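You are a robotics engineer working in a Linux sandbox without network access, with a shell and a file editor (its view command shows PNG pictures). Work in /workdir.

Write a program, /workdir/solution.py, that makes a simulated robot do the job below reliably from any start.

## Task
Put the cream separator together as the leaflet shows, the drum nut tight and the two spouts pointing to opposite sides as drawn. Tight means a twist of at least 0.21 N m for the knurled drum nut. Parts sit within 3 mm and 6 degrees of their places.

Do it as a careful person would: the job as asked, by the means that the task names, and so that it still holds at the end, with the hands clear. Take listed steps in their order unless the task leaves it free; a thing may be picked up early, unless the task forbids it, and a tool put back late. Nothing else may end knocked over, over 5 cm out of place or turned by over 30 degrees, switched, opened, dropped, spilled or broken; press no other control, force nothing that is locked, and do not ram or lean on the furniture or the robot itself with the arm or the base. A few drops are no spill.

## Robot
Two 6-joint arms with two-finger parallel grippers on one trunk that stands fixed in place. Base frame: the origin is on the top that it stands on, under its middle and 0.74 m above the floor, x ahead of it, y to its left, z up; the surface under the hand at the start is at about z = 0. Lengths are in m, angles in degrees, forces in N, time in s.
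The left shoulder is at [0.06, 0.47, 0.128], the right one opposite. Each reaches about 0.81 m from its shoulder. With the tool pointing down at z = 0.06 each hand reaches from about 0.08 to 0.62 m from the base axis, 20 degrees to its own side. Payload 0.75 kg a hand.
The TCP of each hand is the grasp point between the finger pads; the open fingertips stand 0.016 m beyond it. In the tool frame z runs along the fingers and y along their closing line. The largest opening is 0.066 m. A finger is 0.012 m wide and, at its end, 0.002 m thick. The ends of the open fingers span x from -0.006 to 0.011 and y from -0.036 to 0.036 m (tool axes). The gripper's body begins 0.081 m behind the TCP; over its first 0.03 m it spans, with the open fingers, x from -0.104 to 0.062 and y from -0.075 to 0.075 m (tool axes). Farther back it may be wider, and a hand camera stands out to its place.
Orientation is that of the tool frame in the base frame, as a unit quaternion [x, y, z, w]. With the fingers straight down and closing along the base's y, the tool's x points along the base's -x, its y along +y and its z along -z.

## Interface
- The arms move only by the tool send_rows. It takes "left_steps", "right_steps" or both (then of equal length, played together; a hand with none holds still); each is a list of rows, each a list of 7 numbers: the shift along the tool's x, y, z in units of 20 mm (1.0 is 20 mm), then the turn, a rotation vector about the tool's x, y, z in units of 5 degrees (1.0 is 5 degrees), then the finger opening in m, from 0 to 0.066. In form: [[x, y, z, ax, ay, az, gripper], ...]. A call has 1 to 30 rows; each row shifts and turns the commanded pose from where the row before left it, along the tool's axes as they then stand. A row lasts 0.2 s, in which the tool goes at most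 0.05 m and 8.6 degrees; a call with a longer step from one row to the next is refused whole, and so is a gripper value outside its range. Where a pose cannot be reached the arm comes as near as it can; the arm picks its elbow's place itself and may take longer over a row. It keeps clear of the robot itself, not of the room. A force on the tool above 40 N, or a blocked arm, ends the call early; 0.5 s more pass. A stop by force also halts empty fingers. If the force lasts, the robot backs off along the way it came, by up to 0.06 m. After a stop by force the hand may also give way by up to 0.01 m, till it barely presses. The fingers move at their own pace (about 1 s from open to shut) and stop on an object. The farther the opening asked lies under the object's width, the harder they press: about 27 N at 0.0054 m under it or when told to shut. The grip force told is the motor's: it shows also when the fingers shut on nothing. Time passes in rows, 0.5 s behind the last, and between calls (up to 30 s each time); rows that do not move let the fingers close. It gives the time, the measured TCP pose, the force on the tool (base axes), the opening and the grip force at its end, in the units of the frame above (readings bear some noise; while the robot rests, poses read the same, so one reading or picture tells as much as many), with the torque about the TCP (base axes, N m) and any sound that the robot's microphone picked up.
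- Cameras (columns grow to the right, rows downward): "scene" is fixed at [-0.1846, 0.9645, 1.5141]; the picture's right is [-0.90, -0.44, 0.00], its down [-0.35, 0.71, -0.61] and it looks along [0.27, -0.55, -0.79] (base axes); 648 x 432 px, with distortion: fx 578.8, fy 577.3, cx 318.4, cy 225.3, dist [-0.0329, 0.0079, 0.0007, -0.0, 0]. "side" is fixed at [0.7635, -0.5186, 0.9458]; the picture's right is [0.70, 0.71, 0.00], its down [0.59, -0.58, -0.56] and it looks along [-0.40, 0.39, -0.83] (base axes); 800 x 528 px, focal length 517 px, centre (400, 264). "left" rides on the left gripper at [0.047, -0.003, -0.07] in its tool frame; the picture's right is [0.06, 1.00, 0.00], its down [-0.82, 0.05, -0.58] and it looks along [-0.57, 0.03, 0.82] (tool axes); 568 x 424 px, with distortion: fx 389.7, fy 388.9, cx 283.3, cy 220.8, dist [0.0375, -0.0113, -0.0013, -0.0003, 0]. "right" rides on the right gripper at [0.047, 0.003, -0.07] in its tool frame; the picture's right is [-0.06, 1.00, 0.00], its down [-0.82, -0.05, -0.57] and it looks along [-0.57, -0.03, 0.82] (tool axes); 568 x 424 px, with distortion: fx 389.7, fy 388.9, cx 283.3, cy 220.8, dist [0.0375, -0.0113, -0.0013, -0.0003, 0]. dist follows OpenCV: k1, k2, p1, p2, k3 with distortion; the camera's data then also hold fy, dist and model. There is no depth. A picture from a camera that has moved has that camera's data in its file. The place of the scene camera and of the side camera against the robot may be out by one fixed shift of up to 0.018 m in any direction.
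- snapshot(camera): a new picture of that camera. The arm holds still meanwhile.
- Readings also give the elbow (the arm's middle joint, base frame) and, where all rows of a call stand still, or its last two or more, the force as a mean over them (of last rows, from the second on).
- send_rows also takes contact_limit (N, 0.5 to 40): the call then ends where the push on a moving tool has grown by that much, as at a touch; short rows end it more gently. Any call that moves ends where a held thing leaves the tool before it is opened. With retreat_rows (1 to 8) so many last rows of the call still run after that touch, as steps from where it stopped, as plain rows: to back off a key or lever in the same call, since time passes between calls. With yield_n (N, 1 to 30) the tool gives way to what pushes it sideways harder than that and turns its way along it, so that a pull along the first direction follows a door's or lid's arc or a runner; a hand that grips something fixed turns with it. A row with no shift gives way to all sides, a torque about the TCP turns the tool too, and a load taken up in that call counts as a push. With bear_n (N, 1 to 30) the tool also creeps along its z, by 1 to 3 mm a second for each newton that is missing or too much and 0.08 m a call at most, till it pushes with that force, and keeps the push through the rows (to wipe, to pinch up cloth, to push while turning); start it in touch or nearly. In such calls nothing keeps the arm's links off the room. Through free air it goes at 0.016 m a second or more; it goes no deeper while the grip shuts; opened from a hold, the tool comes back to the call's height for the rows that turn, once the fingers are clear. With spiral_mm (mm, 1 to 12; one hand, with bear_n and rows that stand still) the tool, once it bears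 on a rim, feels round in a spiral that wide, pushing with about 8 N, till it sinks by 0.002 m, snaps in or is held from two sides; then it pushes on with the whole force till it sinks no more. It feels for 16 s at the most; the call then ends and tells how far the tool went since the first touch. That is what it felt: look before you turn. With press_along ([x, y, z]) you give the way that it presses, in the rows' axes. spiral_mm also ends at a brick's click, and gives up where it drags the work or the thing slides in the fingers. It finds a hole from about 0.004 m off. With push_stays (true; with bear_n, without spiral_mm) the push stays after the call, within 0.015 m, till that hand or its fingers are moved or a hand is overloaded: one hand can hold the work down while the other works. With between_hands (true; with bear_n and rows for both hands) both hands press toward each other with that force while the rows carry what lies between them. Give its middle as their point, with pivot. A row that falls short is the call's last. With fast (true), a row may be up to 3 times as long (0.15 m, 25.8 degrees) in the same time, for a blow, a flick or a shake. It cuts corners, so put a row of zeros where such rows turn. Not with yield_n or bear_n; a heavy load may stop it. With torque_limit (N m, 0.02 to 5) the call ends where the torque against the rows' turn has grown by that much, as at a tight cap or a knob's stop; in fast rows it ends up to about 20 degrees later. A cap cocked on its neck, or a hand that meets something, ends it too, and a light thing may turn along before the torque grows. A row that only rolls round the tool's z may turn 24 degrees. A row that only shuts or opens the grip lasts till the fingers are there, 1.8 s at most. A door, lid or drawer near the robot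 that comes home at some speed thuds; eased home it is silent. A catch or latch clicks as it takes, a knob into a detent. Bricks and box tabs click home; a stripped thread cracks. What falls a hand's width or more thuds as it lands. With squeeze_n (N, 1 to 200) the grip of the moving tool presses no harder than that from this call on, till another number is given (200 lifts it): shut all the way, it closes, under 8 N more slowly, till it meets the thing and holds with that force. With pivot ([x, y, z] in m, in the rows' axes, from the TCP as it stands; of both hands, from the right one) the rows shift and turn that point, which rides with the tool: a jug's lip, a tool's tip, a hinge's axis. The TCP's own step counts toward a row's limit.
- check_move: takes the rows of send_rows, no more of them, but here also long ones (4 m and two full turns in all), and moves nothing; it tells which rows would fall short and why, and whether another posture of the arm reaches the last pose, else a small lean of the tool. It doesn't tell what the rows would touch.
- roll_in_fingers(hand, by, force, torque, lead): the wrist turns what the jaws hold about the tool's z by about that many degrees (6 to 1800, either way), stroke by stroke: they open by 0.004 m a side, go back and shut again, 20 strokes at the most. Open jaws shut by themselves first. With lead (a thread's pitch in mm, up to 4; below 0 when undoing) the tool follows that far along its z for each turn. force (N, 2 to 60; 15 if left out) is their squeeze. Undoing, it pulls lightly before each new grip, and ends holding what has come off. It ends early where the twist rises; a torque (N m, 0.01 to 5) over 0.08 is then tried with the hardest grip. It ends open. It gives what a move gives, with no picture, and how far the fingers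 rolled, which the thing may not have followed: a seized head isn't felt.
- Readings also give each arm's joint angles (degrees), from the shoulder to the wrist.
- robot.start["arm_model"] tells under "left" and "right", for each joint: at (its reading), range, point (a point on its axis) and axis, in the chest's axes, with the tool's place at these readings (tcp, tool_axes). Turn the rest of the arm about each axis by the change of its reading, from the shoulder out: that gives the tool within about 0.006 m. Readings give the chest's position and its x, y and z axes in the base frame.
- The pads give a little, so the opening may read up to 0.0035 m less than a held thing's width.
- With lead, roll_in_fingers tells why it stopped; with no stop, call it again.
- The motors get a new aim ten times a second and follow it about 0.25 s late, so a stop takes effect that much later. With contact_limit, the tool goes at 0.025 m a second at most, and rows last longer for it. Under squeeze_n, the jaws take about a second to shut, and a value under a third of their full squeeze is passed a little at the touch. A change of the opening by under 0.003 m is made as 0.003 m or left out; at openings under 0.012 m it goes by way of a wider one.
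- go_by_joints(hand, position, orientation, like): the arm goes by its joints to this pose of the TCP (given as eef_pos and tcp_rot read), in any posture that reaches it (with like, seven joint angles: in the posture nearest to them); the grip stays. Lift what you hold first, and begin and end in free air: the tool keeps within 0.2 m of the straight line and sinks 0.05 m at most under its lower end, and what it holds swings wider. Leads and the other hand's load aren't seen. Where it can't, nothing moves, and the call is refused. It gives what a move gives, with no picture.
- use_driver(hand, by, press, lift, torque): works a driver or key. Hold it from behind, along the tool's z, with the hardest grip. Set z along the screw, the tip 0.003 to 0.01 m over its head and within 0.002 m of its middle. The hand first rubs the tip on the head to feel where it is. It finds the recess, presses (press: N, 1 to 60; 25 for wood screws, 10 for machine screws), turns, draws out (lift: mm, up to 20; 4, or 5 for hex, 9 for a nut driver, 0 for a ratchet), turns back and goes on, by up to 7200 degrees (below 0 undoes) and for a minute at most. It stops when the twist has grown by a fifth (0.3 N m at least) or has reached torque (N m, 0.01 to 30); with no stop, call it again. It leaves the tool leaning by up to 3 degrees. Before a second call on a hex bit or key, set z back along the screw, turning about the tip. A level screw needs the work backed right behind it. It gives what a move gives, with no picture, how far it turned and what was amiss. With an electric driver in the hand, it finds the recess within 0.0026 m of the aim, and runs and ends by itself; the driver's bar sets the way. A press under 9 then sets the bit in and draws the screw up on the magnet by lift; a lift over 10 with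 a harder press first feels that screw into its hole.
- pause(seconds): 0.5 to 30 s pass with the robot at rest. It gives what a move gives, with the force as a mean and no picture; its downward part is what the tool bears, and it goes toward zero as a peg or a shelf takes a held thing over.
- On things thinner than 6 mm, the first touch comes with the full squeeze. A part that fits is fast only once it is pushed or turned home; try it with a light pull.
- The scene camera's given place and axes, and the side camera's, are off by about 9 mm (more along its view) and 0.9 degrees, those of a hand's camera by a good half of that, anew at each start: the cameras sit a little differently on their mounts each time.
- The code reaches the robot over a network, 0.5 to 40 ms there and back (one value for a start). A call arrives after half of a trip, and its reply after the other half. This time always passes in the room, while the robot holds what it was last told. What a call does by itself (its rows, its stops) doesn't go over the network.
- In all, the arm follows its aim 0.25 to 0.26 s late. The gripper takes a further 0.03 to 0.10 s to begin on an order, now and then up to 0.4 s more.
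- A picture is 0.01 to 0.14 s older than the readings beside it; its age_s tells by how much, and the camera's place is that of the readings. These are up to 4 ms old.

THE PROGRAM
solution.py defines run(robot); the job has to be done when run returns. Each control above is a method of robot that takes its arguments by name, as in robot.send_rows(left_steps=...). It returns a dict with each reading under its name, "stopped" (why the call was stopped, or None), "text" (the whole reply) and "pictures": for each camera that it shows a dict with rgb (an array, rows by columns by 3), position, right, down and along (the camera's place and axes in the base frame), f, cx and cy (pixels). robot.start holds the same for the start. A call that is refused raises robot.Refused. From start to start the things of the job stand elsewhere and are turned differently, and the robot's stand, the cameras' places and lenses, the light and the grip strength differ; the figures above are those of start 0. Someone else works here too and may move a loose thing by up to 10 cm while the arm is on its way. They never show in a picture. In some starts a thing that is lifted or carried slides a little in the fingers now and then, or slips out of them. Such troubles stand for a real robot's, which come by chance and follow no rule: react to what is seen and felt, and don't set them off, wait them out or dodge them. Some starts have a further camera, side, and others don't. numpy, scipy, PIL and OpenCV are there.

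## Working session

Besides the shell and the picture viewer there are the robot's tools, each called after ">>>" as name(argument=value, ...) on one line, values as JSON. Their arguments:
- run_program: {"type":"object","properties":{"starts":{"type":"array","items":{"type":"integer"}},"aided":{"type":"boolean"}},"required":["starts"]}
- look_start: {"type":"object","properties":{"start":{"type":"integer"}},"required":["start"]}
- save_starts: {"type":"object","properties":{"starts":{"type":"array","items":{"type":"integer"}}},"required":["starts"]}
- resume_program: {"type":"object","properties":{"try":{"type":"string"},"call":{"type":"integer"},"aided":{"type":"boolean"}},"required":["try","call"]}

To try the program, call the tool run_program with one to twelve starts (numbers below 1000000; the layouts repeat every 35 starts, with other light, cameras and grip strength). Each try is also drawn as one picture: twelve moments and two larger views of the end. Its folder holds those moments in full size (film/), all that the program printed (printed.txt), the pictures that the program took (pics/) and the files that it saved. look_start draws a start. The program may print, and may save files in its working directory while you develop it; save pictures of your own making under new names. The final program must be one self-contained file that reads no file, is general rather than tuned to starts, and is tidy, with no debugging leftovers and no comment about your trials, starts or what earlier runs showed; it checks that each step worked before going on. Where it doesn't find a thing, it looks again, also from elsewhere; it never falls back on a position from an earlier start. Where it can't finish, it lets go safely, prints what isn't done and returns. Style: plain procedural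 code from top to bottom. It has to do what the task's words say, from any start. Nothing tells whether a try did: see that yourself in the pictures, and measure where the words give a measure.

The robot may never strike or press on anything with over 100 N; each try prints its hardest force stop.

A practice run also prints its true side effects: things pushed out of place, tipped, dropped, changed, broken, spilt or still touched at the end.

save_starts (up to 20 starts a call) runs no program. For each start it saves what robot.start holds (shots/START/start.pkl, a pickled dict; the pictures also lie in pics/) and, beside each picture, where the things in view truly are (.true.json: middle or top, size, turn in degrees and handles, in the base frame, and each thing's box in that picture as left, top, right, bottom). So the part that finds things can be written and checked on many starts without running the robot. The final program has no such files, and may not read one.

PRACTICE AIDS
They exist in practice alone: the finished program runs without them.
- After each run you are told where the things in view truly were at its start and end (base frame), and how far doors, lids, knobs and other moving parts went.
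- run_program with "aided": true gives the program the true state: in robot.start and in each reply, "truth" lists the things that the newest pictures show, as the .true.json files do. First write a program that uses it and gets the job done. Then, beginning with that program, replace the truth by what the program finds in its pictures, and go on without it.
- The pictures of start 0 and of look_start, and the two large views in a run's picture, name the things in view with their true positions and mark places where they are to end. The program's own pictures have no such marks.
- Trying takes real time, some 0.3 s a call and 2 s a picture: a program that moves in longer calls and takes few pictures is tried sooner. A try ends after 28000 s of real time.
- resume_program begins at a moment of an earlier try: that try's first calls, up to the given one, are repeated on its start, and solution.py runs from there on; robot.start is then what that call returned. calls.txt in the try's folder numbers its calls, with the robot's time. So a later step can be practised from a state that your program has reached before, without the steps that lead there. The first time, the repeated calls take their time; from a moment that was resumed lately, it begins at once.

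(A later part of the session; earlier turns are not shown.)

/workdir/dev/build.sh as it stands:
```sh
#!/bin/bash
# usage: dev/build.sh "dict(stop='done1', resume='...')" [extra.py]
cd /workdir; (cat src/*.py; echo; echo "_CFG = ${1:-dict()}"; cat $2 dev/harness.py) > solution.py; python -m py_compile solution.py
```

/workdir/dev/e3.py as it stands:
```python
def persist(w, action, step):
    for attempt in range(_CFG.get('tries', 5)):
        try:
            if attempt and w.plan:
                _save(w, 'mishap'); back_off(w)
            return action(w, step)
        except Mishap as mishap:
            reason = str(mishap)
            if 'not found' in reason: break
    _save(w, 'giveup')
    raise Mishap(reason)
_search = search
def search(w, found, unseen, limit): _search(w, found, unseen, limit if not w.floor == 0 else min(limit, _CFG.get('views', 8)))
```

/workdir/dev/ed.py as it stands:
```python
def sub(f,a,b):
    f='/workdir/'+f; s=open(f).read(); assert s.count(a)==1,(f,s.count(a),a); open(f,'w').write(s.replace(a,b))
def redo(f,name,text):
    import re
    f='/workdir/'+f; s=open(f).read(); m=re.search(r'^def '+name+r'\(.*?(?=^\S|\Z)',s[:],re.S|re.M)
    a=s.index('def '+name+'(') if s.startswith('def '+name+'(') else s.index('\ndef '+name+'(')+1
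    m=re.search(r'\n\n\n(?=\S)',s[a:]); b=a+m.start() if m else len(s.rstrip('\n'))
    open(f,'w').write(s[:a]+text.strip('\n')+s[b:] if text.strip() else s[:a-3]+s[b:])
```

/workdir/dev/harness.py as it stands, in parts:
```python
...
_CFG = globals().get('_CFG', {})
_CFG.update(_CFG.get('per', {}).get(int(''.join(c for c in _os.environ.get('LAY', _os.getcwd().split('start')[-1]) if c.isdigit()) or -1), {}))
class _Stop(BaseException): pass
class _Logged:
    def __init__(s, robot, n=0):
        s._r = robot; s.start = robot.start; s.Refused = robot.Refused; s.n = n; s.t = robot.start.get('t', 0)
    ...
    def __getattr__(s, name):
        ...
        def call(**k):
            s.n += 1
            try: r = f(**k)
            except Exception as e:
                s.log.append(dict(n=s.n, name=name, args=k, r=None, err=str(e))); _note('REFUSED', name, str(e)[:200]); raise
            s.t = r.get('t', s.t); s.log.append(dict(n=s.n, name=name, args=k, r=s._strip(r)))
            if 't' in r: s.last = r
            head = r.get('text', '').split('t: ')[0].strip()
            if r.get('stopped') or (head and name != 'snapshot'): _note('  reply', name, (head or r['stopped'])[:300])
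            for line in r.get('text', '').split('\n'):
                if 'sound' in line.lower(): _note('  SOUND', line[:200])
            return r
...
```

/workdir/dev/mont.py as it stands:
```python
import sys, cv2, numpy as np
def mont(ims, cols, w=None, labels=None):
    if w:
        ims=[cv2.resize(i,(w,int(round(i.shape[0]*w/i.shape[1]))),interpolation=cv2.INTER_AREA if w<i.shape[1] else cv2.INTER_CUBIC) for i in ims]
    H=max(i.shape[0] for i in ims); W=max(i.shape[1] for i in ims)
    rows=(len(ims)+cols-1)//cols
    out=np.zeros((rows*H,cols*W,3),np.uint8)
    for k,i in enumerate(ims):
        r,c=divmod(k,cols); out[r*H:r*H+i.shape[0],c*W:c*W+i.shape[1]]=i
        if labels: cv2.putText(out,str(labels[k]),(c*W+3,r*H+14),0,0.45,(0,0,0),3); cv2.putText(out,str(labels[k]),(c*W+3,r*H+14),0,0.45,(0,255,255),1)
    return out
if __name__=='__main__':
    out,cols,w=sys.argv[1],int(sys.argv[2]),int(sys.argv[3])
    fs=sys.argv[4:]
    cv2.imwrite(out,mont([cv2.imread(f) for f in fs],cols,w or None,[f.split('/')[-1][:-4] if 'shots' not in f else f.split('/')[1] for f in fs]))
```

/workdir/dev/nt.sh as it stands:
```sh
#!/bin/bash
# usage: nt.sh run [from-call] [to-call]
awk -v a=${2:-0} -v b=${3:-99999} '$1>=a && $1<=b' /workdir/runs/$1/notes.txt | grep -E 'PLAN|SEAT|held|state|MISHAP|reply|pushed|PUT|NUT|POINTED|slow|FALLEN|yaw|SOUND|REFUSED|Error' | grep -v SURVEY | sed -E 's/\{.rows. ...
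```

```bash
cd /workdir; python - <<'E'
import sys; sys.path.insert(0,'dev')
from ed import *
sub('dev/harness.py',"            s.n += 1\n","            if _time.time() - _T0 > _CFG.get('limit', 11500): raise _Stop\n            s.n += 1\n")
sub('dev/harness.py',"class _Stop(BaseException): pass\n","class _Stop(BaseException): pass\n_T0 = _time.time()\n")
E
dev/build.sh "dict(tries=6, views=10)" dev/e3.py; cp -r src dev/src_022
```

```text
(no output)
```

>>> run_program(starts=[27,28,29,31,32,33,34,36,37,38,39,40])

```text
start 27: the program ran to its end; ended at 860 s after 476 calls; force stops 0; side effects: wj drum nut is still touched; picture: runs/022_start27/film.png
truly, at the start (base frame, m): drum bottom middle [0.247, 0.079, 0.05], turned 40.0 degrees; drum seal middle [0.266, -0.067, 0.018], turned -95.0 degrees; milk distributor middle [0.262, -0.169, 0.027], turned -105.0 degrees; cone disc middle [0.372, 0.375, 0.028], turned -96.0 degrees; cone disc middle [0.364, 0.296, 0.028], turned -96.0 degrees; cone disc middle [0.357, 0.216, 0.028], turned -96.0 degrees; cone disc middle [0.452, 0.367, 0.028], turned -96.0 degrees; cone disc middle [0.444, 0.288, 0.028], turned -96.0 degrees; cone disc middle [0.436, 0.208, 0.028], turned -96.0 degrees; cone disc middle [0.532, 0.359, 0.028], turned -96.0 degrees; cone disc middle [0.524, 0.28, 0.028], turned -96.0 degrees; brass top disc middle [0.516, 0.2, 0.032], turned -96.0 degrees; drum hood middle [0.503, 0.097, 0.031], turned -97.0 degrees; skim milk spout middle [0.128, -0.226, 0.034], turned -124.0 degrees; cream spout middle [0.442, -0.237, 0.027], turned -93.0 degrees; float chamber middle [0.268, -0.431, 0.019], turned -94.0 degrees
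truly, at the end (base frame, m): drum bottom middle [0.41, -0.07, 0.117], turned -5.0 degrees; drum seal middle [0.41, -0.07, 0.09], turned -67.0 degrees; milk distributor middle [0.41, -0.07, 0.118], turned -104.0 degrees; cone disc middle [0.411, -0.07, 0.109], turned -77.0 degrees; cone disc middle [0.411, -0.071, 0.106], turned 143.0 degrees; cone disc middle [0.41, -0.07, 0.102], turned 174.0 degrees; cone disc middle [0.41, -0.07, 0.12], turned -69.0 degrees; cone disc middle [0.41, -0.07, 0.116], turned -164.0 degrees; cone disc middle [0.41, -0.071, 0.113], turned -176.0 degrees; cone disc middle [0.41, -0.07, 0.127], turned -70.0 degrees; cone disc middle [0.41, -0.07, 0.123], turned -85.0 degrees; brass top disc middle [0.41, -0.07, 0.134], turned -140.0 degrees; drum hood middle [0.41, -0.07, 0.123], turned -97.0 degrees; skim milk spout middle [0.128, -0.226, 0.034], turned -124.0 degrees; cream spout middle [0.442, -0.237, 0.027], turned -93.0 degrees; float chamber middle [0.268, -0.431, 0.019], turned -94.0 degrees
calls 476 t 860.2 cpu 73 steps 13

start 28: the program ran to its end; ended at 182 s after 108 calls; force stops 0; side effects: none; picture: runs/022_start28/film.png
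truly, at the start (base frame, m): drum bottom middle [0.147, 0.014, 0.05], turned 148.0 degrees; drum seal middle [0.243, -0.128, 0.018], turned -61.0 degrees; milk distributor middle [0.503, -0.034, 0.027], turned -38.0 degrees; cone disc middle [0.433, 0.358, 0.028], turned -86.0 degrees; cone disc middle [0.439, 0.279, 0.028], turned -86.0 degrees; cone disc middle [0.445, 0.199, 0.028], turned -86.0 degrees; cone disc middle [0.513, 0.364, 0.028], turned -86.0 degrees; cone disc middle [0.519, 0.284, 0.028], turned -86.0 degrees; cone disc middle [0.524, 0.204, 0.028], turned -86.0 degrees; cone disc middle [0.593, 0.37, 0.028], turned -86.0 degrees; cone disc middle [0.599, 0.29, 0.028], turned -86.0 degrees; brass top disc middle [0.604, 0.21, 0.032], turned -86.0 degrees; drum hood middle [0.238, 0.117, 0.031], turned -149.0 degrees; skim milk spout middle [0.29, -0.344, 0.034], turned -3.0 degrees; cream spout middle [0.449, -0.258, 0.027], turned -94.0 degrees; float chamber middle [0.287, -0.526, 0.019], turned 149.0 degrees
truly, at the end (base frame, m): drum bottom middle [0.41, -0.07, 0.117], turned 90.0 degrees; drum seal middle [0.243, -0.128, 0.018], turned -61.0 degrees; milk distributor middle [0.503, -0.034, 0.027], turned -38.0 degrees; cone disc middle [0.433, 0.358, 0.028], turned -86.0 degrees; cone disc middle [0.439, 0.279, 0.028], turned -86.0 degrees; cone disc middle [0.445, 0.199, 0.028], turned -86.0 degrees; cone disc middle [0.513, 0.364, 0.028], turned -86.0 degrees; cone disc middle [0.519, 0.284, 0.028], turned -86.0 degrees; cone disc middle [0.524, 0.204, 0.028], turned -86.0 degrees; cone disc middle [0.593, 0.37, 0.028], turned -86.0 degrees; cone disc middle [0.599, 0.29, 0.028], turned -86.0 degrees; brass top disc middle [0.604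, 0.21, 0.032], turned -86.0 degrees; drum hood middle [0.238, 0.117, 0.031], turned -149.0 degrees; skim milk spout middle [0.29, -0.344, 0.034], turned -3.0 degrees; cream spout middle [0.449, -0.258, 0.027], turned -94.0 degrees; float chamber middle [0.287, -0.526, 0.019], turned 149.0 degrees
^
  File "solution.py", line 1659, in measure_anew
    sighting = sighting_of(study(w, view, thing), thing)
                           ~~~~~^^^^^^^^^^^^^^^^
  File "solution.py", line 2249, in g
    r = f(*a, **k)
  File "solution.py", line 1290, in study
    sight_new(w, view, missing(w))
    ~~~~~~~~~^^^^^^^^^^^^^^^^^^^^^
  File "solution.py", line 1121, in sight_new
    poses = candidates(view, form, unexplained(view, form.colour), [frame(Z * form.rest)])
  File "solution.py", line 1077, in candidates
    points, tangents = carry(pose, points[pick]), tangents[pick] @ pose[:3, :3].T
                                   ~~~~~~^^^^^^
IndexError: index 0 is out of bounds for axis 0 with size 0

calls 108 t 182.4 cpu 27 steps 1

start 29: the program ran to its end; ended at 1153 s after 625 calls; force stops 0; side effects: none; picture: runs/022_start29/film.png
truly, at the start (base frame, m): drum bottom middle [0.434, 0.086, 0.05], turned 169.0 degrees; drum seal middle [0.25, -0.105, 0.018], turned -105.0 degrees; milk distributor middle [0.514, -0.039, 0.027], turned 33.0 degrees; cone disc middle [0.311, 0.343, 0.028], turned -82.0 degrees; cone disc middle [0.321, 0.264, 0.028], turned -82.0 degrees; cone disc middle [0.332, 0.185, 0.028], turned -82.0 degrees; cone disc middle [0.39, 0.354, 0.028], turned -82.0 degrees; cone disc middle [0.401, 0.274, 0.028], turned -82.0 degrees; cone disc middle [0.411, 0.195, 0.028], turned -82.0 degrees; cone disc middle [0.469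, 0.364, 0.028], turned -82.0 degrees; cone disc middle [0.48, 0.285, 0.028], turned -82.0 degrees; brass top disc middle [0.491, 0.206, 0.032], turned -82.0 degrees; drum hood middle [0.584, 0.227, 0.031], turned 3.0 degrees; skim milk spout middle [0.217, -0.286, 0.034], turned -9.0 degrees; cream spout middle [0.428, -0.258, 0.027], turned -100.0 degrees; float chamber middle [0.236, -0.443, 0.019], turned -162.0 degrees
truly, at the end (base frame, m): drum bottom middle [0.41, -0.07, 0.117], turned 176.0 degrees; drum seal middle [0.41, -0.07, 0.09], turned -157.0 degrees; milk distributor middle [0.41, -0.07, 0.118], turned 34.0 degrees; cone disc middle [0.41, -0.071, 0.102], turned -82.0 degrees; cone disc middle [0.41, -0.07, 0.106], turned -143.0 degrees; cone disc middle [0.41, -0.071, 0.109], turned -144.0 degrees; cone disc middle [0.411, -0.07, 0.113], turned -71.0 degrees; cone disc middle [0.41, -0.07, 0.116], turned -84.0 degrees; cone disc middle [0.411, -0.07, 0.119], turned -173.0 degrees; cone disc middle [0.411, -0.07, 0.123], turned -70.0 degrees; cone disc middle [0.41, -0.07, 0.126], turned -40.0 degrees; brass top disc middle [0.41, -0.07, 0.134], turned -84.0 degrees; drum hood middle [0.41, -0.07, 0.123], turned -13.0 degrees; skim milk spout middle [0.41, -0.037, 0.099], turned 89.0 degrees; cream spout middle [0.41, -0.101, 0.151], turned -91.0 degrees; float chamber middle [0.411, -0.069, 0.19], turned -136.0 degrees
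The cream separator is put together.
calls 625 t 1152.7 cpu 102 steps 20

start 31: the program ran to its end; ended at 1054 s after 578 calls; force stops 1, the hardest at 40 N; side effects: wj skim is still touched; picture: runs/022_start31/film.png
truly, at the start (base frame, m): drum bottom middle [0.23, 0.344, 0.05], turned -29.0 degrees; drum seal middle [0.214, 0.081, 0.018], turned -99.0 degrees; milk distributor middle [0.45, 0.143, 0.027], turned 174.0 degrees; cone disc middle [0.392, 0.482, 0.028], turned -99.0 degrees; cone disc middle [0.38, 0.403, 0.028], turned -99.0 degrees; cone disc middle [0.368, 0.324, 0.028], turned -99.0 degrees; cone disc middle [0.471, 0.47, 0.028], turned -99.0 degrees; cone disc middle [0.459, 0.391, 0.028], turned -99.0 degrees; cone disc middle [0.447, 0.312, 0.028], turned -99.0 degrees; cone disc middle [0.55, 0.459, 0.028], turned -99.0 degrees; cone disc middle [0.538, 0.38, 0.028], turned -99.0 degrees; brass top disc middle [0.526, 0.3, 0.032], turned -99.0 degrees; drum hood middle [0.511, -0.004, 0.031], turned 145.0 degrees; skim milk spout middle [0.13, -0.136, 0.034], turned -152.0 degrees; cream spout middle [0.412, -0.18, 0.027], turned -91.0 degrees; float chamber middle [0.277, -0.406, 0.019], turned -148.0 degrees
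truly, at the end (base frame, m): drum bottom middle [0.41, 0.03, 0.117], turned -90.0 degrees; drum seal middle [0.411, 0.03, 0.09], turned 114.0 degrees; milk distributor middle [0.41, 0.03, 0.118], turned 168.0 degrees; cone disc middle [0.411, 0.03, 0.109], turned -151.0 degrees; cone disc middle [0.41, 0.03, 0.106], turned -177.0 degrees; cone disc middle [0.411, 0.03, 0.102], turned -89.0 degrees; cone disc middle [0.411, 0.03, 0.119], turned -151.0 degrees; cone disc middle [0.41, 0.031, 0.116], turned 179.0 degrees; cone disc middle [0.411, 0.03, 0.113], turned -92.0 degrees; cone disc middle [0.41, 0.03, 0.126], turned -131.0 degrees; cone disc middle [0.411, 0.03, 0.123], turned -86.0 degrees; brass top disc middle [0.41, 0.031, 0.134], turned -134.0 degrees; drum hood middle [0.41, 0.03, 0.123], turned 126.0 degrees; skim milk spout middle [0.329, -0.393, 0.263], turned 62.0 degrees; cream spout middle [0.412, -0.18, 0.027], turned -91.0 degrees; float chamber middle [0.277, -0.406, 0.019], turned -148.0 degrees
Stopped, since the skim spout is not seen in the hand. Not done: skim spout, cream spout, chamber, float, bowl, tap.
The right hand may not be clear: the skim spout is not seen in the hand.
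calls 578 t 1053.9 cpu 97 steps 14

start 32: the program ran to its end; ended at 1147 s after 620 calls; force stops 0; side effects: wj cream is still touched; picture: runs/022_start32/film.png
truly, at the start (base frame, m): drum bottom middle [0.394, 0.076, 0.05], turned -9.0 degrees; drum seal middle [0.278, 0.057, 0.018], turned -104.0 degrees; milk distributor middle [0.291, -0.11, 0.027], turned 159.0 degrees; cone disc middle [0.24, 0.363, 0.028], turned -85.0 degrees; cone disc middle [0.247, 0.283, 0.028], turned -85.0 degrees; cone disc middle [0.255, 0.203, 0.028], turned -85.0 degrees; cone disc middle [0.32, 0.37, 0.028], turned -85.0 degrees; cone disc middle [0.327, 0.29, 0.028], turned -85.0 degrees; cone disc middle [0.335, 0.211, 0.028], turned -85.0 degrees; cone disc middle [0.399, 0.378, 0.028], turned -85.0 degrees; cone disc middle [0.407, 0.298, 0.028], turned -85.0 degrees; brass top disc middle [0.414, 0.218, 0.032], turned -85.0 degrees; drum hood middle [0.531, 0.258, 0.031], turned -121.0 degrees; skim milk spout middle [0.233, -0.284, 0.034], turned 95.0 degrees; cream spout middle [0.398, -0.228, 0.027], turned -85.0 degrees; float chamber middle [0.242, -0.473, 0.019], turned -82.0 degrees
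truly, at the end (base frame, m): drum bottom middle [0.41, -0.07, 0.117], turned -1.0 degrees; drum seal middle [0.409, -0.07, 0.09], turned 11.0 degrees; milk distributor middle [0.41, -0.07, 0.118], turned 149.0 degrees; cone disc middle [0.41, -0.07, 0.102], turned -89.0 degrees; cone disc middle [0.41, -0.07, 0.106], turned -128.0 degrees; cone disc middle [0.41, -0.07, 0.109], turned -161.0 degrees; cone disc middle [0.41, -0.07, 0.113], turned -54.0 degrees; cone disc middle [0.41, -0.07, 0.116], turned 139.0 degrees; cone disc middle [0.41, -0.07, 0.119], turned -180.0 degrees; cone disc middle [0.41, -0.07, 0.123], turned -46.0 degrees; cone disc middle [0.41, -0.07, 0.126], turned -35.0 degrees; brass top disc middle [0.41, -0.07, 0.134], turned -77.0 degrees; drum hood middle [0.41, -0.07, 0.123], turned -119.0 degrees; skim milk spout middle [0.409, -0.037, 0.099], turned 92.0 degrees; cream spout middle [0.398, -0.226, 0.055], turned -88.0 degrees; float chamber middle [0.242, -0.473, 0.019], turned -82.0 degrees
calls 620 t 1147.4 cpu 100 steps 15

start 33: the program ran to its end; ended at 1289 s after 693 calls; force stops 0; side effects: none; picture: runs/022_start33/film.png
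truly, at the start (base frame, m): drum bottom middle [0.09, 0.205, 0.05], turned -140.0 degrees; drum seal middle [0.239, 0.134, 0.018], turned -90.0 degrees; milk distributor middle [0.237, 0.001, 0.027], turned 32.0 degrees; cone disc middle [0.364, 0.409, 0.028], turned -83.0 degrees; cone disc middle [0.373, 0.329, 0.028], turned -83.0 degrees; cone disc middle [0.383, 0.25, 0.028], turned -83.0 degrees; cone disc middle [0.443, 0.418, 0.028], turned -83.0 degrees; cone disc middle [0.453, 0.339, 0.028], turned -83.0 degrees; cone disc middle [0.462, 0.259, 0.028], turned -83.0 degrees; cone disc middle [0.523, 0.428, 0.028], turned -83.0 degrees; cone disc middle [0.532, 0.348, 0.028], turned -83.0 degrees; brass top disc middle [0.542, 0.269, 0.032], turned -83.0 degrees; drum hood middle [0.462, -0.031, 0.031], turned 41.0 degrees; skim milk spout middle [0.27, -0.223, 0.034], turned -90.0 degrees; cream spout middle [0.4, -0.247, 0.027], turned -95.0 degrees; float chamber middle [0.232, -0.411, 0.019], turned -22.0 degrees
truly, at the end (base frame, m): drum bottom middle [0.36, -0.02, 0.117], turned -93.0 degrees; drum seal middle [0.36, -0.02, 0.09], turned -140.0 degrees; milk distributor middle [0.36, -0.02, 0.118], turned 11.0 degrees; cone disc middle [0.36, -0.02, 0.102], turned -116.0 degrees; cone disc middle [0.36, -0.02, 0.106], turned -98.0 degrees; cone disc middle [0.36, -0.02, 0.109], turned -85.0 degrees; cone disc middle [0.36, -0.02, 0.113], turned -114.0 degrees; cone disc middle [0.359, -0.02, 0.116], turned -130.0 degrees; cone disc middle [0.36, -0.02, 0.119], turned -146.0 degrees; cone disc middle [0.359, -0.02, 0.123], turned -114.0 degrees; cone disc middle [0.359, -0.02, 0.126], turned -116.0 degrees; brass top disc middle [0.36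, -0.02, 0.134], turned -111.0 degrees; drum hood middle [0.36, -0.02, 0.123], turned 4.0 degrees; skim milk spout middle [0.361, 0.012, 0.099], turned 88.0 degrees; cream spout middle [0.358, -0.053, 0.151], turned -92.0 degrees; float chamber middle [0.359, -0.02, 0.19], turned 32.0 degrees
The cream separator is put together.
calls 693 t 1288.6 cpu 131 steps 20

start 34: the program ran to its end; ended at 1122 s after 610 calls; force stops 0; side effects: none; picture: runs/022_start34/film.png
truly, at the start (base frame, m): drum bottom middle [0.274, 0.04, 0.05], turned -162.0 degrees; drum seal middle [0.118, -0.049, 0.018], turned -90.0 degrees; milk distributor middle [0.157, 0.268, 0.027], turned -155.0 degrees; cone disc middle [0.276, 0.335, 0.028], turned -92.0 degrees; cone disc middle [0.273, 0.256, 0.028], turned -92.0 degrees; cone disc middle [0.269, 0.176, 0.028], turned -92.0 degrees; cone disc middle [0.356, 0.332, 0.028], turned -92.0 degrees; cone disc middle [0.353, 0.252, 0.028], turned -92.0 degrees; cone disc middle [0.349, 0.172, 0.028], turned -92.0 degrees; cone disc middle [0.436, 0.329, 0.028], turned -92.0 degrees; cone disc middle [0.433, 0.249, 0.028], turned -92.0 degrees; brass top disc middle [0.429, 0.169, 0.032], turned -92.0 degrees; drum hood middle [0.116, 0.069, 0.031], turned -39.0 degrees; skim milk spout middle [0.22, -0.273, 0.034], turned -90.0 degrees; cream spout middle [0.35, -0.238, 0.027], turned 86.0 degrees; float chamber middle [0.023, -0.233, 0.019], turned -136.0 degrees
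truly, at the end (base frame, m): drum bottom middle [0.31, -0.07, 0.117], turned 176.0 degrees; drum seal middle [0.31, -0.07, 0.09], turned -150.0 degrees; milk distributor middle [0.31, -0.07, 0.118], turned -165.0 degrees; cone disc middle [0.31, -0.07, 0.109], turned -119.0 degrees; cone disc middle [0.309, -0.07, 0.106], turned -104.0 degrees; cone disc middle [0.31, -0.071, 0.102], turned -104.0 degrees; cone disc middle [0.31, -0.071, 0.119], turned -150.0 degrees; cone disc middle [0.31, -0.071, 0.116], turned -120.0 degrees; cone disc middle [0.309, -0.071, 0.113], turned -121.0 degrees; cone disc middle [0.31, -0.07, 0.126], turned -140.0 degrees; cone disc middle [0.31, -0.07, 0.123], turned -117.0 degrees; brass top disc middle [0.31, -0.07, 0.134], turned -111.0 degrees; drum hood middle [0.309, -0.07, 0.123], turned -45.0 degrees; skim milk spout middle [0.31, -0.037, 0.099], turned 90.0 degrees; cream spout middle [0.311, -0.102, 0.151], turned -89.0 degrees; float chamber middle [0.309, -0.069, 0.19], turned -179.0 degrees
calls 610 t 1122.3 cpu 107 steps 18

start 36: the program ran to its end; ended at 43 s after 27 calls; force stops 0; side effects: none; picture: runs/022_start36/film.png
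truly, at the start (base frame, m): drum bottom middle [0.149, -0.037, 0.05], turned -179.0 degrees; drum seal middle [0.257, -0.025, 0.018], turned -102.0 degrees; milk distributor middle [0.38, 0.045, 0.027], turned -110.0 degrees; cone disc middle [0.265, 0.335, 0.028], turned -83.0 degrees; cone disc middle [0.275, 0.255, 0.028], turned -83.0 degrees; cone disc middle [0.285, 0.176, 0.028], turned -83.0 degrees; cone disc middle [0.344, 0.345, 0.028], turned -83.0 degrees; cone disc middle [0.354, 0.266, 0.028], turned -83.0 degrees; cone disc middle [0.364, 0.186, 0.028], turned -83.0 degrees; cone disc middle [0.423, 0.355, 0.028], turned -83.0 degrees; cone disc middle [0.433, 0.276, 0.028], turned -83.0 degrees; brass top disc middle [0.444, 0.196, 0.032], turned -83.0 degrees; drum hood middle [0.486, 0.033, 0.031], turned -70.0 degrees; skim milk spout middle [0.17, -0.261, 0.034], turned -177.0 degrees; cream spout middle [0.45, -0.295, 0.027], turned -103.0 degrees; float chamber middle [0.232, -0.515, 0.019], turned 53.0 degrees
truly, at the end (base frame, m): drum bottom middle [0.149, -0.037, 0.05], turned -179.0 degrees; drum seal middle [0.257, -0.025, 0.018], turned -102.0 degrees; milk distributor middle [0.38, 0.045, 0.027], turned -110.0 degrees; cone disc middle [0.265, 0.335, 0.028], turned -83.0 degrees; cone disc middle [0.275, 0.255, 0.028], turned -83.0 degrees; cone disc middle [0.285, 0.176, 0.028], turned -83.0 degrees; cone disc middle [0.344, 0.345, 0.028], turned -83.0 degrees; cone disc middle [0.354, 0.266, 0.028], turned -83.0 degrees; cone disc middle [0.364, 0.186, 0.028], turned -83.0 degrees; cone disc middle [0.423, 0.355, 0.028], turned -83.0 degrees; cone disc middle [0.433, 0.276, 0.028], turned -83.0 degrees; brass top disc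 middle [0.444, 0.196, 0.032], turned -83.0 degrees; drum hood middle [0.486, 0.033, 0.031], turned -70.0 degrees; skim milk spout middle [0.17, -0.261, 0.034], turned -177.0 degrees; cream spout middle [0.45, -0.295, 0.027], turned -103.0 degrees; float chamber middle [0.232, -0.515, 0.019], turned 53.0 degrees
Stopped, since the right hand does not find the base. Not done: bottom, seal, distributor, disc, top disc, hood, nut, skim spout, cream spout, chamber, float, bowl, tap.
calls 27 t 42.8 cpu 9 steps 0

start 37: the program ran to its end; ended at 1165 s after 637 calls; force stops 0; side effects: wj tank is still touched; picture: runs/022_start37/film.png
truly, at the start (base frame, m): drum bottom middle [0.506, 0.004, 0.05], turned -6.0 degrees; drum seal middle [0.222, 0.03, 0.018], turned -93.0 degrees; milk distributor middle [0.183, 0.17, 0.027], turned -50.0 degrees; cone disc middle [0.237, 0.43, 0.028], turned -83.0 degrees; cone disc middle [0.246, 0.35, 0.028], turned -83.0 degrees; cone disc middle [0.256, 0.271, 0.028], turned -83.0 degrees; cone disc middle [0.316, 0.439, 0.028], turned -83.0 degrees; cone disc middle [0.326, 0.36, 0.028], turned -83.0 degrees; cone disc middle [0.335, 0.28, 0.028], turned -83.0 degrees; cone disc middle [0.396, 0.449, 0.028], turned -83.0 degrees; cone disc middle [0.405, 0.369, 0.028], turned -83.0 degrees; brass top disc middle [0.415, 0.29, 0.032], turned -83.0 degrees; drum hood middle [0.603, 0.313, 0.031], turned -59.0 degrees; skim milk spout middle [0.188, -0.125, 0.034], turned 8.0 degrees; cream spout middle [0.405, -0.166, 0.027], turned -113.0 degrees; float chamber middle [0.186, -0.279, 0.019], turned -159.0 degrees
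truly, at the end (base frame, m): drum bottom middle [0.409, 0.03, 0.117], turned 0.0 degrees; drum seal middle [0.409, 0.031, 0.09], turned -161.0 degrees; milk distributor middle [0.409, 0.03, 0.118], turned -22.0 degrees; cone disc middle [0.409, 0.03, 0.103], turned -110.0 degrees; cone disc middle [0.409, 0.031, 0.106], turned -107.0 degrees; cone disc middle [0.409, 0.03, 0.11], turned -91.0 degrees; cone disc middle [0.409, 0.03, 0.113], turned -107.0 degrees; cone disc middle [0.409, 0.03, 0.116], turned -108.0 degrees; cone disc middle [0.408, 0.03, 0.12], turned -107.0 degrees; cone disc middle [0.409, 0.031, 0.123], turned -107.0 degrees; cone disc middle [0.409, 0.03, 0.127], turned -107.0 degrees; brass top disc middle [0.408, 0.03, 0.134], turned -105.0 degrees; drum hood middle [0.408, 0.03, 0.123], turned -95.0 degrees; skim milk spout middle [0.404, 0.063, 0.101], turned 91.0 degrees; cream spout middle [0.4, -0.002, 0.155], turned -89.0 degrees; float chamber middle [0.396, 0.031, 0.193], turned -163.0 degrees
calls 637 t 1165.0 cpu 117 steps 18

start 38: the program ran to its end; ended at 609 s after 271 calls; force stops 0; side effects: none; picture: runs/022_start38/film.png
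truly, at the start (base frame, m): drum bottom middle [0.4, 0.128, 0.05], turned -123.0 degrees; drum seal middle [0.287, 0.095, 0.018], turned -121.0 degrees; milk distributor middle [0.155, 0.056, 0.027], turned 83.0 degrees; cone disc middle [0.285, 0.487, 0.028], turned -109.0 degrees; cone disc middle [0.26, 0.411, 0.028], turned -109.0 degrees; cone disc middle [0.234, 0.335, 0.028], turned -109.0 degrees; cone disc middle [0.361, 0.461, 0.028], turned -109.0 degrees; cone disc middle [0.335, 0.385, 0.028], turned -109.0 degrees; cone disc middle [0.31, 0.309, 0.028], turned -109.0 degrees; cone disc middle [0.437, 0.436, 0.028], turned -109.0 degrees; cone disc middle [0.411, 0.36, 0.028], turned -109.0 degrees; brass top disc middle [0.386, 0.284, 0.032], turned -109.0 degrees; drum hood middle [0.523, -0.014, 0.031], turned -104.0 degrees; skim milk spout middle [0.185, -0.189, 0.034], turned -176.0 degrees; cream spout middle [0.384, -0.186, 0.027], turned 92.0 degrees; float chamber middle [0.34, -0.34, 0.019], turned 93.0 degrees
truly, at the end (base frame, m): drum bottom middle [0.432, 0.045, 0.112], turned -73.0 degrees; drum seal middle [0.444, 0.055, 0.092], turned -57.0 degrees; milk distributor middle [0.431, 0.044, 0.112], turned 123.0 degrees; cone disc middle [0.39, 0.012, 0.078], turned 5.0 degrees; cone disc middle [0.437, 0.049, 0.103], turned -162.0 degrees; cone disc middle [0.439, 0.051, 0.1], turned -78.0 degrees; cone disc middle [0.361, 0.461, 0.028], turned -109.0 degrees; cone disc middle [0.335, 0.385, 0.028], turned -109.0 degrees; cone disc middle [0.224, 0.111, 0.007], turned 93.0 degrees; cone disc middle [0.437, 0.436, 0.028], turned -109.0 degrees; cone disc middle [0.411, 0.36, 0.028], turned -109.0 degrees; brass top disc middle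 [0.386, 0.284, 0.032], turned -109.0 degrees; drum hood middle [0.523, -0.014, 0.031], turned -104.0 degrees; skim milk spout middle [0.185, -0.189, 0.034], turned -176.0 degrees; cream spout middle [0.384, -0.186, 0.027], turned 92.0 degrees; float chamber middle [0.34, -0.34, 0.019], turned 93.0 degrees
Stopped, since the disc does not go in. Not done: disc, top disc, hood, nut, skim spout, cream spout, chamber, float, bowl, tap.
calls 271 t 608.9 cpu 123 steps 5

start 39: the program ran to its end; ended at 1156 s after 636 calls; force stops 0; side effects: none; picture: runs/022_start39/film.png
truly, at the start (base frame, m): drum bottom middle [0.133, -0.048, 0.05], turned 146.0 degrees; drum seal middle [0.363, 0.035, 0.018], turned -80.0 degrees; milk distributor middle [0.263, -0.022, 0.027], turned -148.0 degrees; cone disc middle [0.255, 0.384, 0.028], turned -110.0 degrees; cone disc middle [0.228, 0.309, 0.028], turned -110.0 degrees; cone disc middle [0.201, 0.234, 0.028], turned -110.0 degrees; cone disc middle [0.331, 0.357, 0.028], turned -110.0 degrees; cone disc middle [0.304, 0.282, 0.028], turned -110.0 degrees; cone disc middle [0.276, 0.207, 0.028], turned -110.0 degrees; cone disc middle [0.406, 0.33, 0.028], turned -110.0 degrees; cone disc middle [0.379, 0.255, 0.028], turned -110.0 degrees; brass top disc middle [0.352, 0.18, 0.032], turned -110.0 degrees; drum hood middle [0.498, 0.033, 0.031], turned -91.0 degrees; skim milk spout middle [0.163, -0.216, 0.034], turned -11.0 degrees; cream spout middle [0.46, -0.314, 0.027], turned -92.0 degrees; float chamber middle [0.225, -0.366, 0.019], turned 174.0 degrees
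truly, at the end (base frame, m): drum bottom middle [0.41, -0.07, 0.117], turned 85.0 degrees; drum seal middle [0.41, -0.07, 0.09], turned -102.0 degrees; milk distributor middle [0.41, -0.07, 0.118], turned -162.0 degrees; cone disc middle [0.41, -0.07, 0.109], turned -141.0 degrees; cone disc middle [0.411, -0.071, 0.106], turned -162.0 degrees; cone disc middle [0.41, -0.07, 0.102], turned 174.0 degrees; cone disc middle [0.41, -0.07, 0.119], turned -86.0 degrees; cone disc middle [0.41, -0.07, 0.116], turned -176.0 degrees; cone disc middle [0.41, -0.07, 0.113], turned -167.0 degrees; cone disc middle [0.411, -0.07, 0.126], turned -71.0 degrees; cone disc middle [0.411, -0.07, 0.123], turned -75.0 degrees; brass top disc middle [0.41, -0.07, 0.134], turned -159.0 degrees; drum hood middle [0.411, -0.07, 0.123], turned -93.0 degrees; skim milk spout middle [0.409, -0.036, 0.099], turned 90.0 degrees; cream spout middle [0.409, -0.101, 0.151], turned -90.0 degrees; float chamber middle [0.409, -0.069, 0.19], turned -164.0 degrees
The cream separator is put together.
calls 636 t 1155.9 cpu 109 steps 20

start 40: the program ran to its end; ended at 1224 s after 667 calls; force stops 0; side effects: none; picture: runs/022_start40/film.png
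truly, at the start (base frame, m): drum bottom middle [0.237, 0.256, 0.05], turned -135.0 degrees; drum seal middle [0.262, -0.077, 0.018], turned -106.0 degrees; milk distributor middle [0.334, 0.027, 0.027], turned 85.0 degrees; cone disc middle [0.36, 0.33, 0.028], turned -90.0 degrees; cone disc middle [0.36, 0.25, 0.028], turned -90.0 degrees; cone disc middle [0.359, 0.17, 0.028], turned -90.0 degrees; cone disc middle [0.44, 0.33, 0.028], turned -90.0 degrees; cone disc middle [0.44, 0.25, 0.028], turned -90.0 degrees; cone disc middle [0.439, 0.17, 0.028], turned -90.0 degrees; cone disc middle [0.52, 0.329, 0.028], turned -90.0 degrees; cone disc middle [0.52, 0.249, 0.028], turned -90.0 degrees; brass top disc middle [0.519, 0.169, 0.032], turned -90.0 degrees; drum hood middle [0.499, -0.019, 0.031], turned -86.0 degrees; skim milk spout middle [0.246, -0.264, 0.034], turned -33.0 degrees; cream spout middle [0.456, -0.29, 0.027], turned -94.0 degrees; float chamber middle [0.244, -0.527, 0.019], turned 161.0 degrees
truly, at the end (base frame, m): drum bottom middle [0.41, -0.07, 0.117], turned 86.0 degrees; drum seal middle [0.41, -0.07, 0.09], turned -154.0 degrees; milk distributor middle [0.41, -0.07, 0.118], turned 85.0 degrees; cone disc middle [0.411, -0.07, 0.109], turned -93.0 degrees; cone disc middle [0.41, -0.07, 0.106], turned -159.0 degrees; cone disc middle [0.411, -0.07, 0.102], turned 175.0 degrees; cone disc middle [0.411, -0.07, 0.119], turned -74.0 degrees; cone disc middle [0.41, -0.07, 0.116], turned -166.0 degrees; cone disc middle [0.41, -0.07, 0.113], turned 134.0 degrees; cone disc middle [0.41, -0.07, 0.126], turned -60.0 degrees; cone disc middle [0.41, -0.07, 0.123], turned -152.0 degrees; brass top disc middle [0.41, -0.07,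 0.134], turned -136.0 degrees; drum hood middle [0.41, -0.07, 0.123], turned -59.0 degrees; skim milk spout middle [0.408, -0.037, 0.099], turned 92.0 degrees; cream spout middle [0.41, -0.103, 0.151], turned -88.0 degrees; float chamber middle [0.408, -0.07, 0.19], turned -99.0 degrees
The cream separator is put together.
calls 667 t 1223.6 cpu 114 steps 20
```

```bash
cd /workdir; for s in 27 28 29 31 32 33 34 36 37 38 39 40; do echo "== $s"; grep -E 'MISHAP|SOUND|reply|REFUSED' runs/022_start$s/notes.txt | cut -c1-150 | head -20; grep CHECKPOINT runs/022_start$s/notes.txt | tail -1; done
```

```text
== 27
106 213   reply send_rows stopped in row 2 (right hand): it sank and bears again, or is held from two sides; the commanded pose is now the measured on
476 860 CHECKPOINT end cpu 73 07:13:05 MB 258
== 28
108 182 CHECKPOINT end cpu 27 04:08:20 MB 311
== 29
294 545   reply send_rows stopped in row 2 (left hand): it sank and bears again, or is held from two sides; the commanded pose is now the measured one
625 1153 CHECKPOINT end cpu 102 06:50:12 MB 260
== 31
557 1015   reply send_rows stopped in row 12 (right hand): the force on the tool passed its limit at 40 N (the readings are from after the stop); the 
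557 1015 MISHAP stopped in row 12 (right hand): the force on the tool passed its limit at 40 N (the readings are from after the stop)
561 1020 MISHAP the skim spout is not seen in the hand
563 1023 MISHAP the skim spout is not seen in the hand
566 1030 MISHAP the skim spout is not seen in the hand
569 1034 MISHAP the skim spout is not seen in the hand
572 1039 MISHAP the skim spout is not seen in the hand
572 1039 MISHAP the skim spout is not seen in the hand
577 1046 MISHAP the skim spout is not seen in the hand
578 1054 CHECKPOINT end cpu 97 06:59:23 MB 315
== 32
137 264   reply send_rows stopped in row 2 (left hand): it sank and bears again, or is held from two sides; the commanded pose is now the measured one
327 622 MISHAP the hood is not where it was
353 693 MISHAP the hood does not go in
590 1091 MISHAP the skim spout is not seen in the hand
611 1136 MISHAP the cream spout is not where it was
620 1147 CHECKPOINT end cpu 100 07:11:32 MB 265
== 33
517 920   reply send_rows stopped in row 5 (right hand): the held thing left the tool; the commanded pose is now the measured one
517 920 MISHAP stopped in row 5 (right hand): the held thing left the tool
641 1160 MISHAP there is no clear way
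693 1289 CHECKPOINT end cpu 131 06:46:00 MB 243
== 34
586 1075   reply send_rows stopped in row 7 (right hand): the held thing left the tool; the commanded pose is now the measured one
586 1075 MISHAP stopped in row 7 (right hand): the held thing left the tool
610 1122 CHECKPOINT end cpu 107 07:10:45 MB 259
== 36
26 39 MISHAP the right hand does not find the base
27 43 CHECKPOINT end cpu 9 04:00:37 MB 145
== 37
632 1158 MISHAP the bowl does not go in
637 1165 CHECKPOINT end cpu 117 07:13:28 MB 263
== 38
111 215   reply send_rows stopped in row 2 (left hand): it sank and bears again, or is held from two sides; the commanded pose is now the measured one
190 355   reply send_rows stopped in row 2 (left hand): the held thing left the tool; the commanded pose is now the measured one
193 375 MISHAP the disc does not go in
200 385 MISHAP the disc does not sit in its place
202 392 MISHAP the disc is not where it was
234 502   reply send_rows stopped in row 2 (left hand): the held thing left the tool; the commanded pose is now the measured one
234 502 MISHAP the disc does not go in
241 512 MISHAP the disc does not sit in its place
264 580   reply send_rows stopped in row 2 (left hand): the held thing left the tool; the commanded pose is now the measured one
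267 599 MISHAP the disc does not go in
267 599 MISHAP the disc does not go in
271 609 CHECKPOINT end cpu 123 04:50:19 MB 253
== 39
153 298   reply send_rows stopped in row 2 (left hand): it sank and bears again, or is held from two sides; the commanded pose is now the measured one
511 915 MISHAP the cream spout is not where it was
587 1051 MISHAP the bowl does not go in
636 1156 CHECKPOINT end cpu 109 06:50:14 MB 262
== 40
275 506   reply send_rows stopped in row 2 (left hand): it sank and bears again, or is held from two sides; the commanded pose is now the measured one
667 1224 CHECKPOINT end cpu 114 06:53:27 MB 285
```

View /workdir/runs/022_start29/film.png

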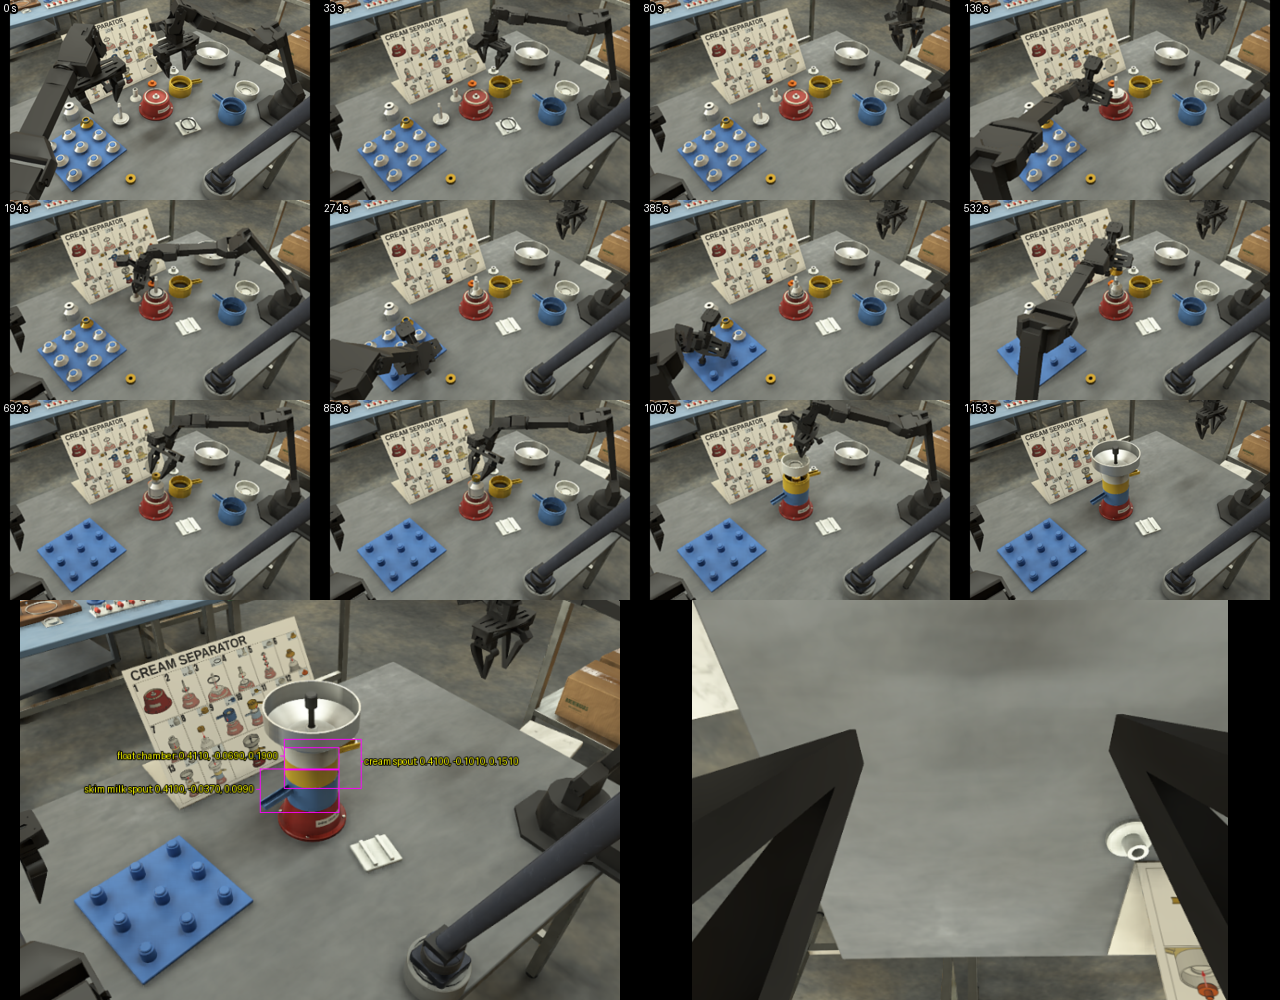

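```bash
cd /workdir; for s in 27 29 33 40; do echo "== $s"; grep CHECKPOINT runs/022_start$s/notes.txt | grep -E 'done|survey' | awk '{printf "%s:%s/%s/%s  ", $4, $1, $2, $7} END {print ""}'; done; grep -E 'NUT' runs/022_start27/notes.txt | tail -30 | cut -c1-80
```

```text
== 27
survey:40/79/04:03:42  done1:67/135/04:06:29  done2:86/172/04:08:56  done3:112/221/04:12:25  done4:134/263/04:15:10  done5:156/304/04:18:11  done6:177/342/04:20:44  done7:195/374/04:23:03  done8:215/410/04:25:18  done9:239/455/04:28:19  done10:259/490/04:31:08  done11:277/523/04:34:37  done12:299/556/04:39:50  done13:318/588/04:43:41  
== 29
survey:40/80/04:03:52  done1:66/128/04:06:18  done2:87/172/04:09:27  done3:112/218/04:12:23  done4:136/263/04:15:29  done5:159/304/04:18:47  done6:179/338/04:21:25  done7:200/376/04:23:52  done8:219/409/04:25:52  done9:241/448/04:28:12  done10:263/488/04:30:49  done11:278/516/04:32:50  done12:301/553/04:43:29  done13:321/587/04:48:16  done14:502/909/06:32:14  done15:521/949/06:35:40  done16:543/990/06:39:02  done17:560/1023/06:41:28  done18:576/1051/06:43:22  done19:596/1089/06:46:03  done20:618/1129/06:49:08  
== 33
survey:35/73/04:02:09  done1:66/140/04:05:44  done2:84/175/04:08:23  done3:113/225/04:11:27  done4:140/276/04:14:56  done5:163/313/04:18:00  done6:185/350/04:21:03  done7:209/394/04:23:53  done8:233/437/04:26:33  done9:258/480/04:29:14  done10:276/512/04:31:03  done11:295/546/04:33:24  done12:314/578/04:36:47  done13:339/622/04:43:09  done14:510/907/06:16:22  done15:546/975/06:21:38  done16:567/1010/06:24:12  done17:587/1050/06:26:49  done18:612/1097/06:31:25  done19:639/1152/06:36:14  done20:686/1265/06:44:53  
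== 40
survey:50/88/04:03:00  done1:78/149/04:06:09  done2:98/186/04:09:02  done3:124/230/04:11:52  done4:152/284/04:15:32  done5:178/327/04:19:03  done6:203/372/04:22:28  done7:221/406/04:24:35  done8:242/445/04:26:55  done9:261/477/04:28:56  done10:280/512/04:33:18  done11:299/547/04:35:43  done12:321/582/04:41:49  done13:341/615/04:46:03  done14:521/928/06:31:24  done15:545/980/06:36:13  done16:563/1011/06:38:44  done17:583/1050/06:41:42  done18:609/1098/06:44:48  done19:637/1155/06:48:22  done20:660/1200/06:52:17  
342 636   NUT 10.27 1 twist 0.0
349 649   NUT 9.81 1 twist 0.0
355 660   NUT 9.26 1 twist 0.0
361 671   NUT 8.8 1 twist 0.0
367 681   NUT 8.31 1 twist 0.0
373 692   NUT 7.85 1 twist 0.0
379 702   NUT 7.34 1 twist 0.0
385 712   NUT 6.67 1 twist 0.06
391 723   NUT 6.32 1 twist 0.0
397 733   NUT 5.63 1 twist 0.0
403 744   NUT 5.21 1 twist 0.0
409 755   NUT 4.77 1 twist 0.0
415 766   NUT 4.25 1 twist 0.0
421 776   NUT 3.96 1 twist 0.04
427 786   NUT 3.38 1 twist 0.0
433 797   NUT 2.84 1 twist 0.0
439 808   NUT 2.26 1 twist 0.0
445 818   NUT 1.89 1 twist 0.0
451 828   NUT 1.23 1 twist 0.0
470 854   NUT 0.86 14 twist 0.01
```

```bash
cd /workdir; cat runs/022_start36/notes.txt | cut -c1-200 | head -30; ls runs/022_start36/ov runs/022_start36/pics | head -40; python dev/mont.py dev/v/a.png 3 568 $(ls runs/022_start36/ov/*.jpg | head -9)
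```

```text
13 20   view 9 left play [ 0.01  0.01 -0.    0.01  0.01 -0.01] base:0.97[ 0.1 -0.1 -0.4] bowl:0.91 cream spout:0.70 hood:0.99 float:0.95 holder:0.69 missed []
13 20   view 11 left play [-0.    0.01  0.    0.    0.   -0.  ] base:0.94[ 0.1 -0.1 -0.3] cream spout:0.78 hood:0.99 float:0.95 holder:0.73 missed []
13 20   view 13 left play [-0.01  0.01 -0.01 -0.01 -0.01  0.  ] base:0.92[ 0.3 -0.3 -0.6] cream spout:0.78 hood:0.99 float:0.93 holder:0.69 missed []
26 39 MISHAP the right hand does not find the base
27 43 CHECKPOINT end cpu 9 04:00:37 MB 145
runs/022_start36/ov:
0009.jpg
0011.jpg
0013.jpg
0016.jpg
0018.jpg
0020.jpg
0022.jpg
0024.jpg
0026.jpg

runs/022_start36/pics:
000_left.json
000_left.png
000_right.json
000_right.png
000_scene.json
000_scene.png
000_side.json
000_side.png
009_scene.json
009_scene.png
011_left.json
011_left.png
014_left.json
014_left.png
016_left.json
016_left.png
020_right.json
020_right.png
022_right.json
022_right.png
025_right.json
025_right.png
027_right.json
027_right.png
029_right.json
029_right.png
031_right.json
031_right.png
```

```bash
cd /workdir; W=220 dev/nt.sh 022_start31 535 580
```

```text
535 961 NUT 0.8 14 twist 0.32
537 963 PLAN skim spout standing [164. -119. 0.] lean 0 ('right', '', 'tilt', 35, 'place', 5, 'cost', 27.2)
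542 978 yaw skim spout True -151.1 -> -151.02
549 993 held right q 0.8 share 0.1 change [10.9 6.1 -28.3] [-4.9 24.5 4.2] fit-hold [-2.4 -0.1 1.3] lean [24.2 -4.2] w 6.1
551 998 held right q 0.8 share 0.1 change [8.4 0.5 -19.1] [-1.2 22.5 0.1] fit-hold [17.7 0.7 0.2] lean [22.1 0.2] w 6.0
553 1002 held right q 0.9 share 0.1 change [0.5 0.4 -1.3] [-1.0 -0.1 0.5] fit-hold [5.2 0.4 2.3] lean [0.0 -0.6] w 6.0
557 1015 reply send_rows stopped in row 12 (right hand): the force on the tool passed its limit at 40 N (the readings are from after the stop); the commanded pose is now the measured one
557 1015 MISHAP stopped in row 12 (right hand): the force on the tool passed its limit at 40 N (the readings are from after the stop)
561 1020 held NOT SEEN right
561 1020 MISHAP the skim spout is not seen in the hand
563 1023 held NOT SEEN right
563 1023 MISHAP the skim spout is not seen in the hand
566 1030 held NOT SEEN right
566 1030 MISHAP the skim spout is not seen in the hand
569 1034 held NOT SEEN right
569 1034 MISHAP the skim spout is not seen in the hand
572 1039 held NOT SEEN right
572 1039 MISHAP the skim spout is not seen in the hand
572 1039 MISHAP the skim spout is not seen in the hand
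575 1043 held right q 0.5 share 0.1 change [-12.6 9.9 -11.4] [-6.8 4.6 10.8] fit-hold [3.3 -0.4 1.6] lean [3.8 -11.5] w 4.6
577 1046 held NOT SEEN right
577 1046 MISHAP the skim spout is not seen in the hand
```

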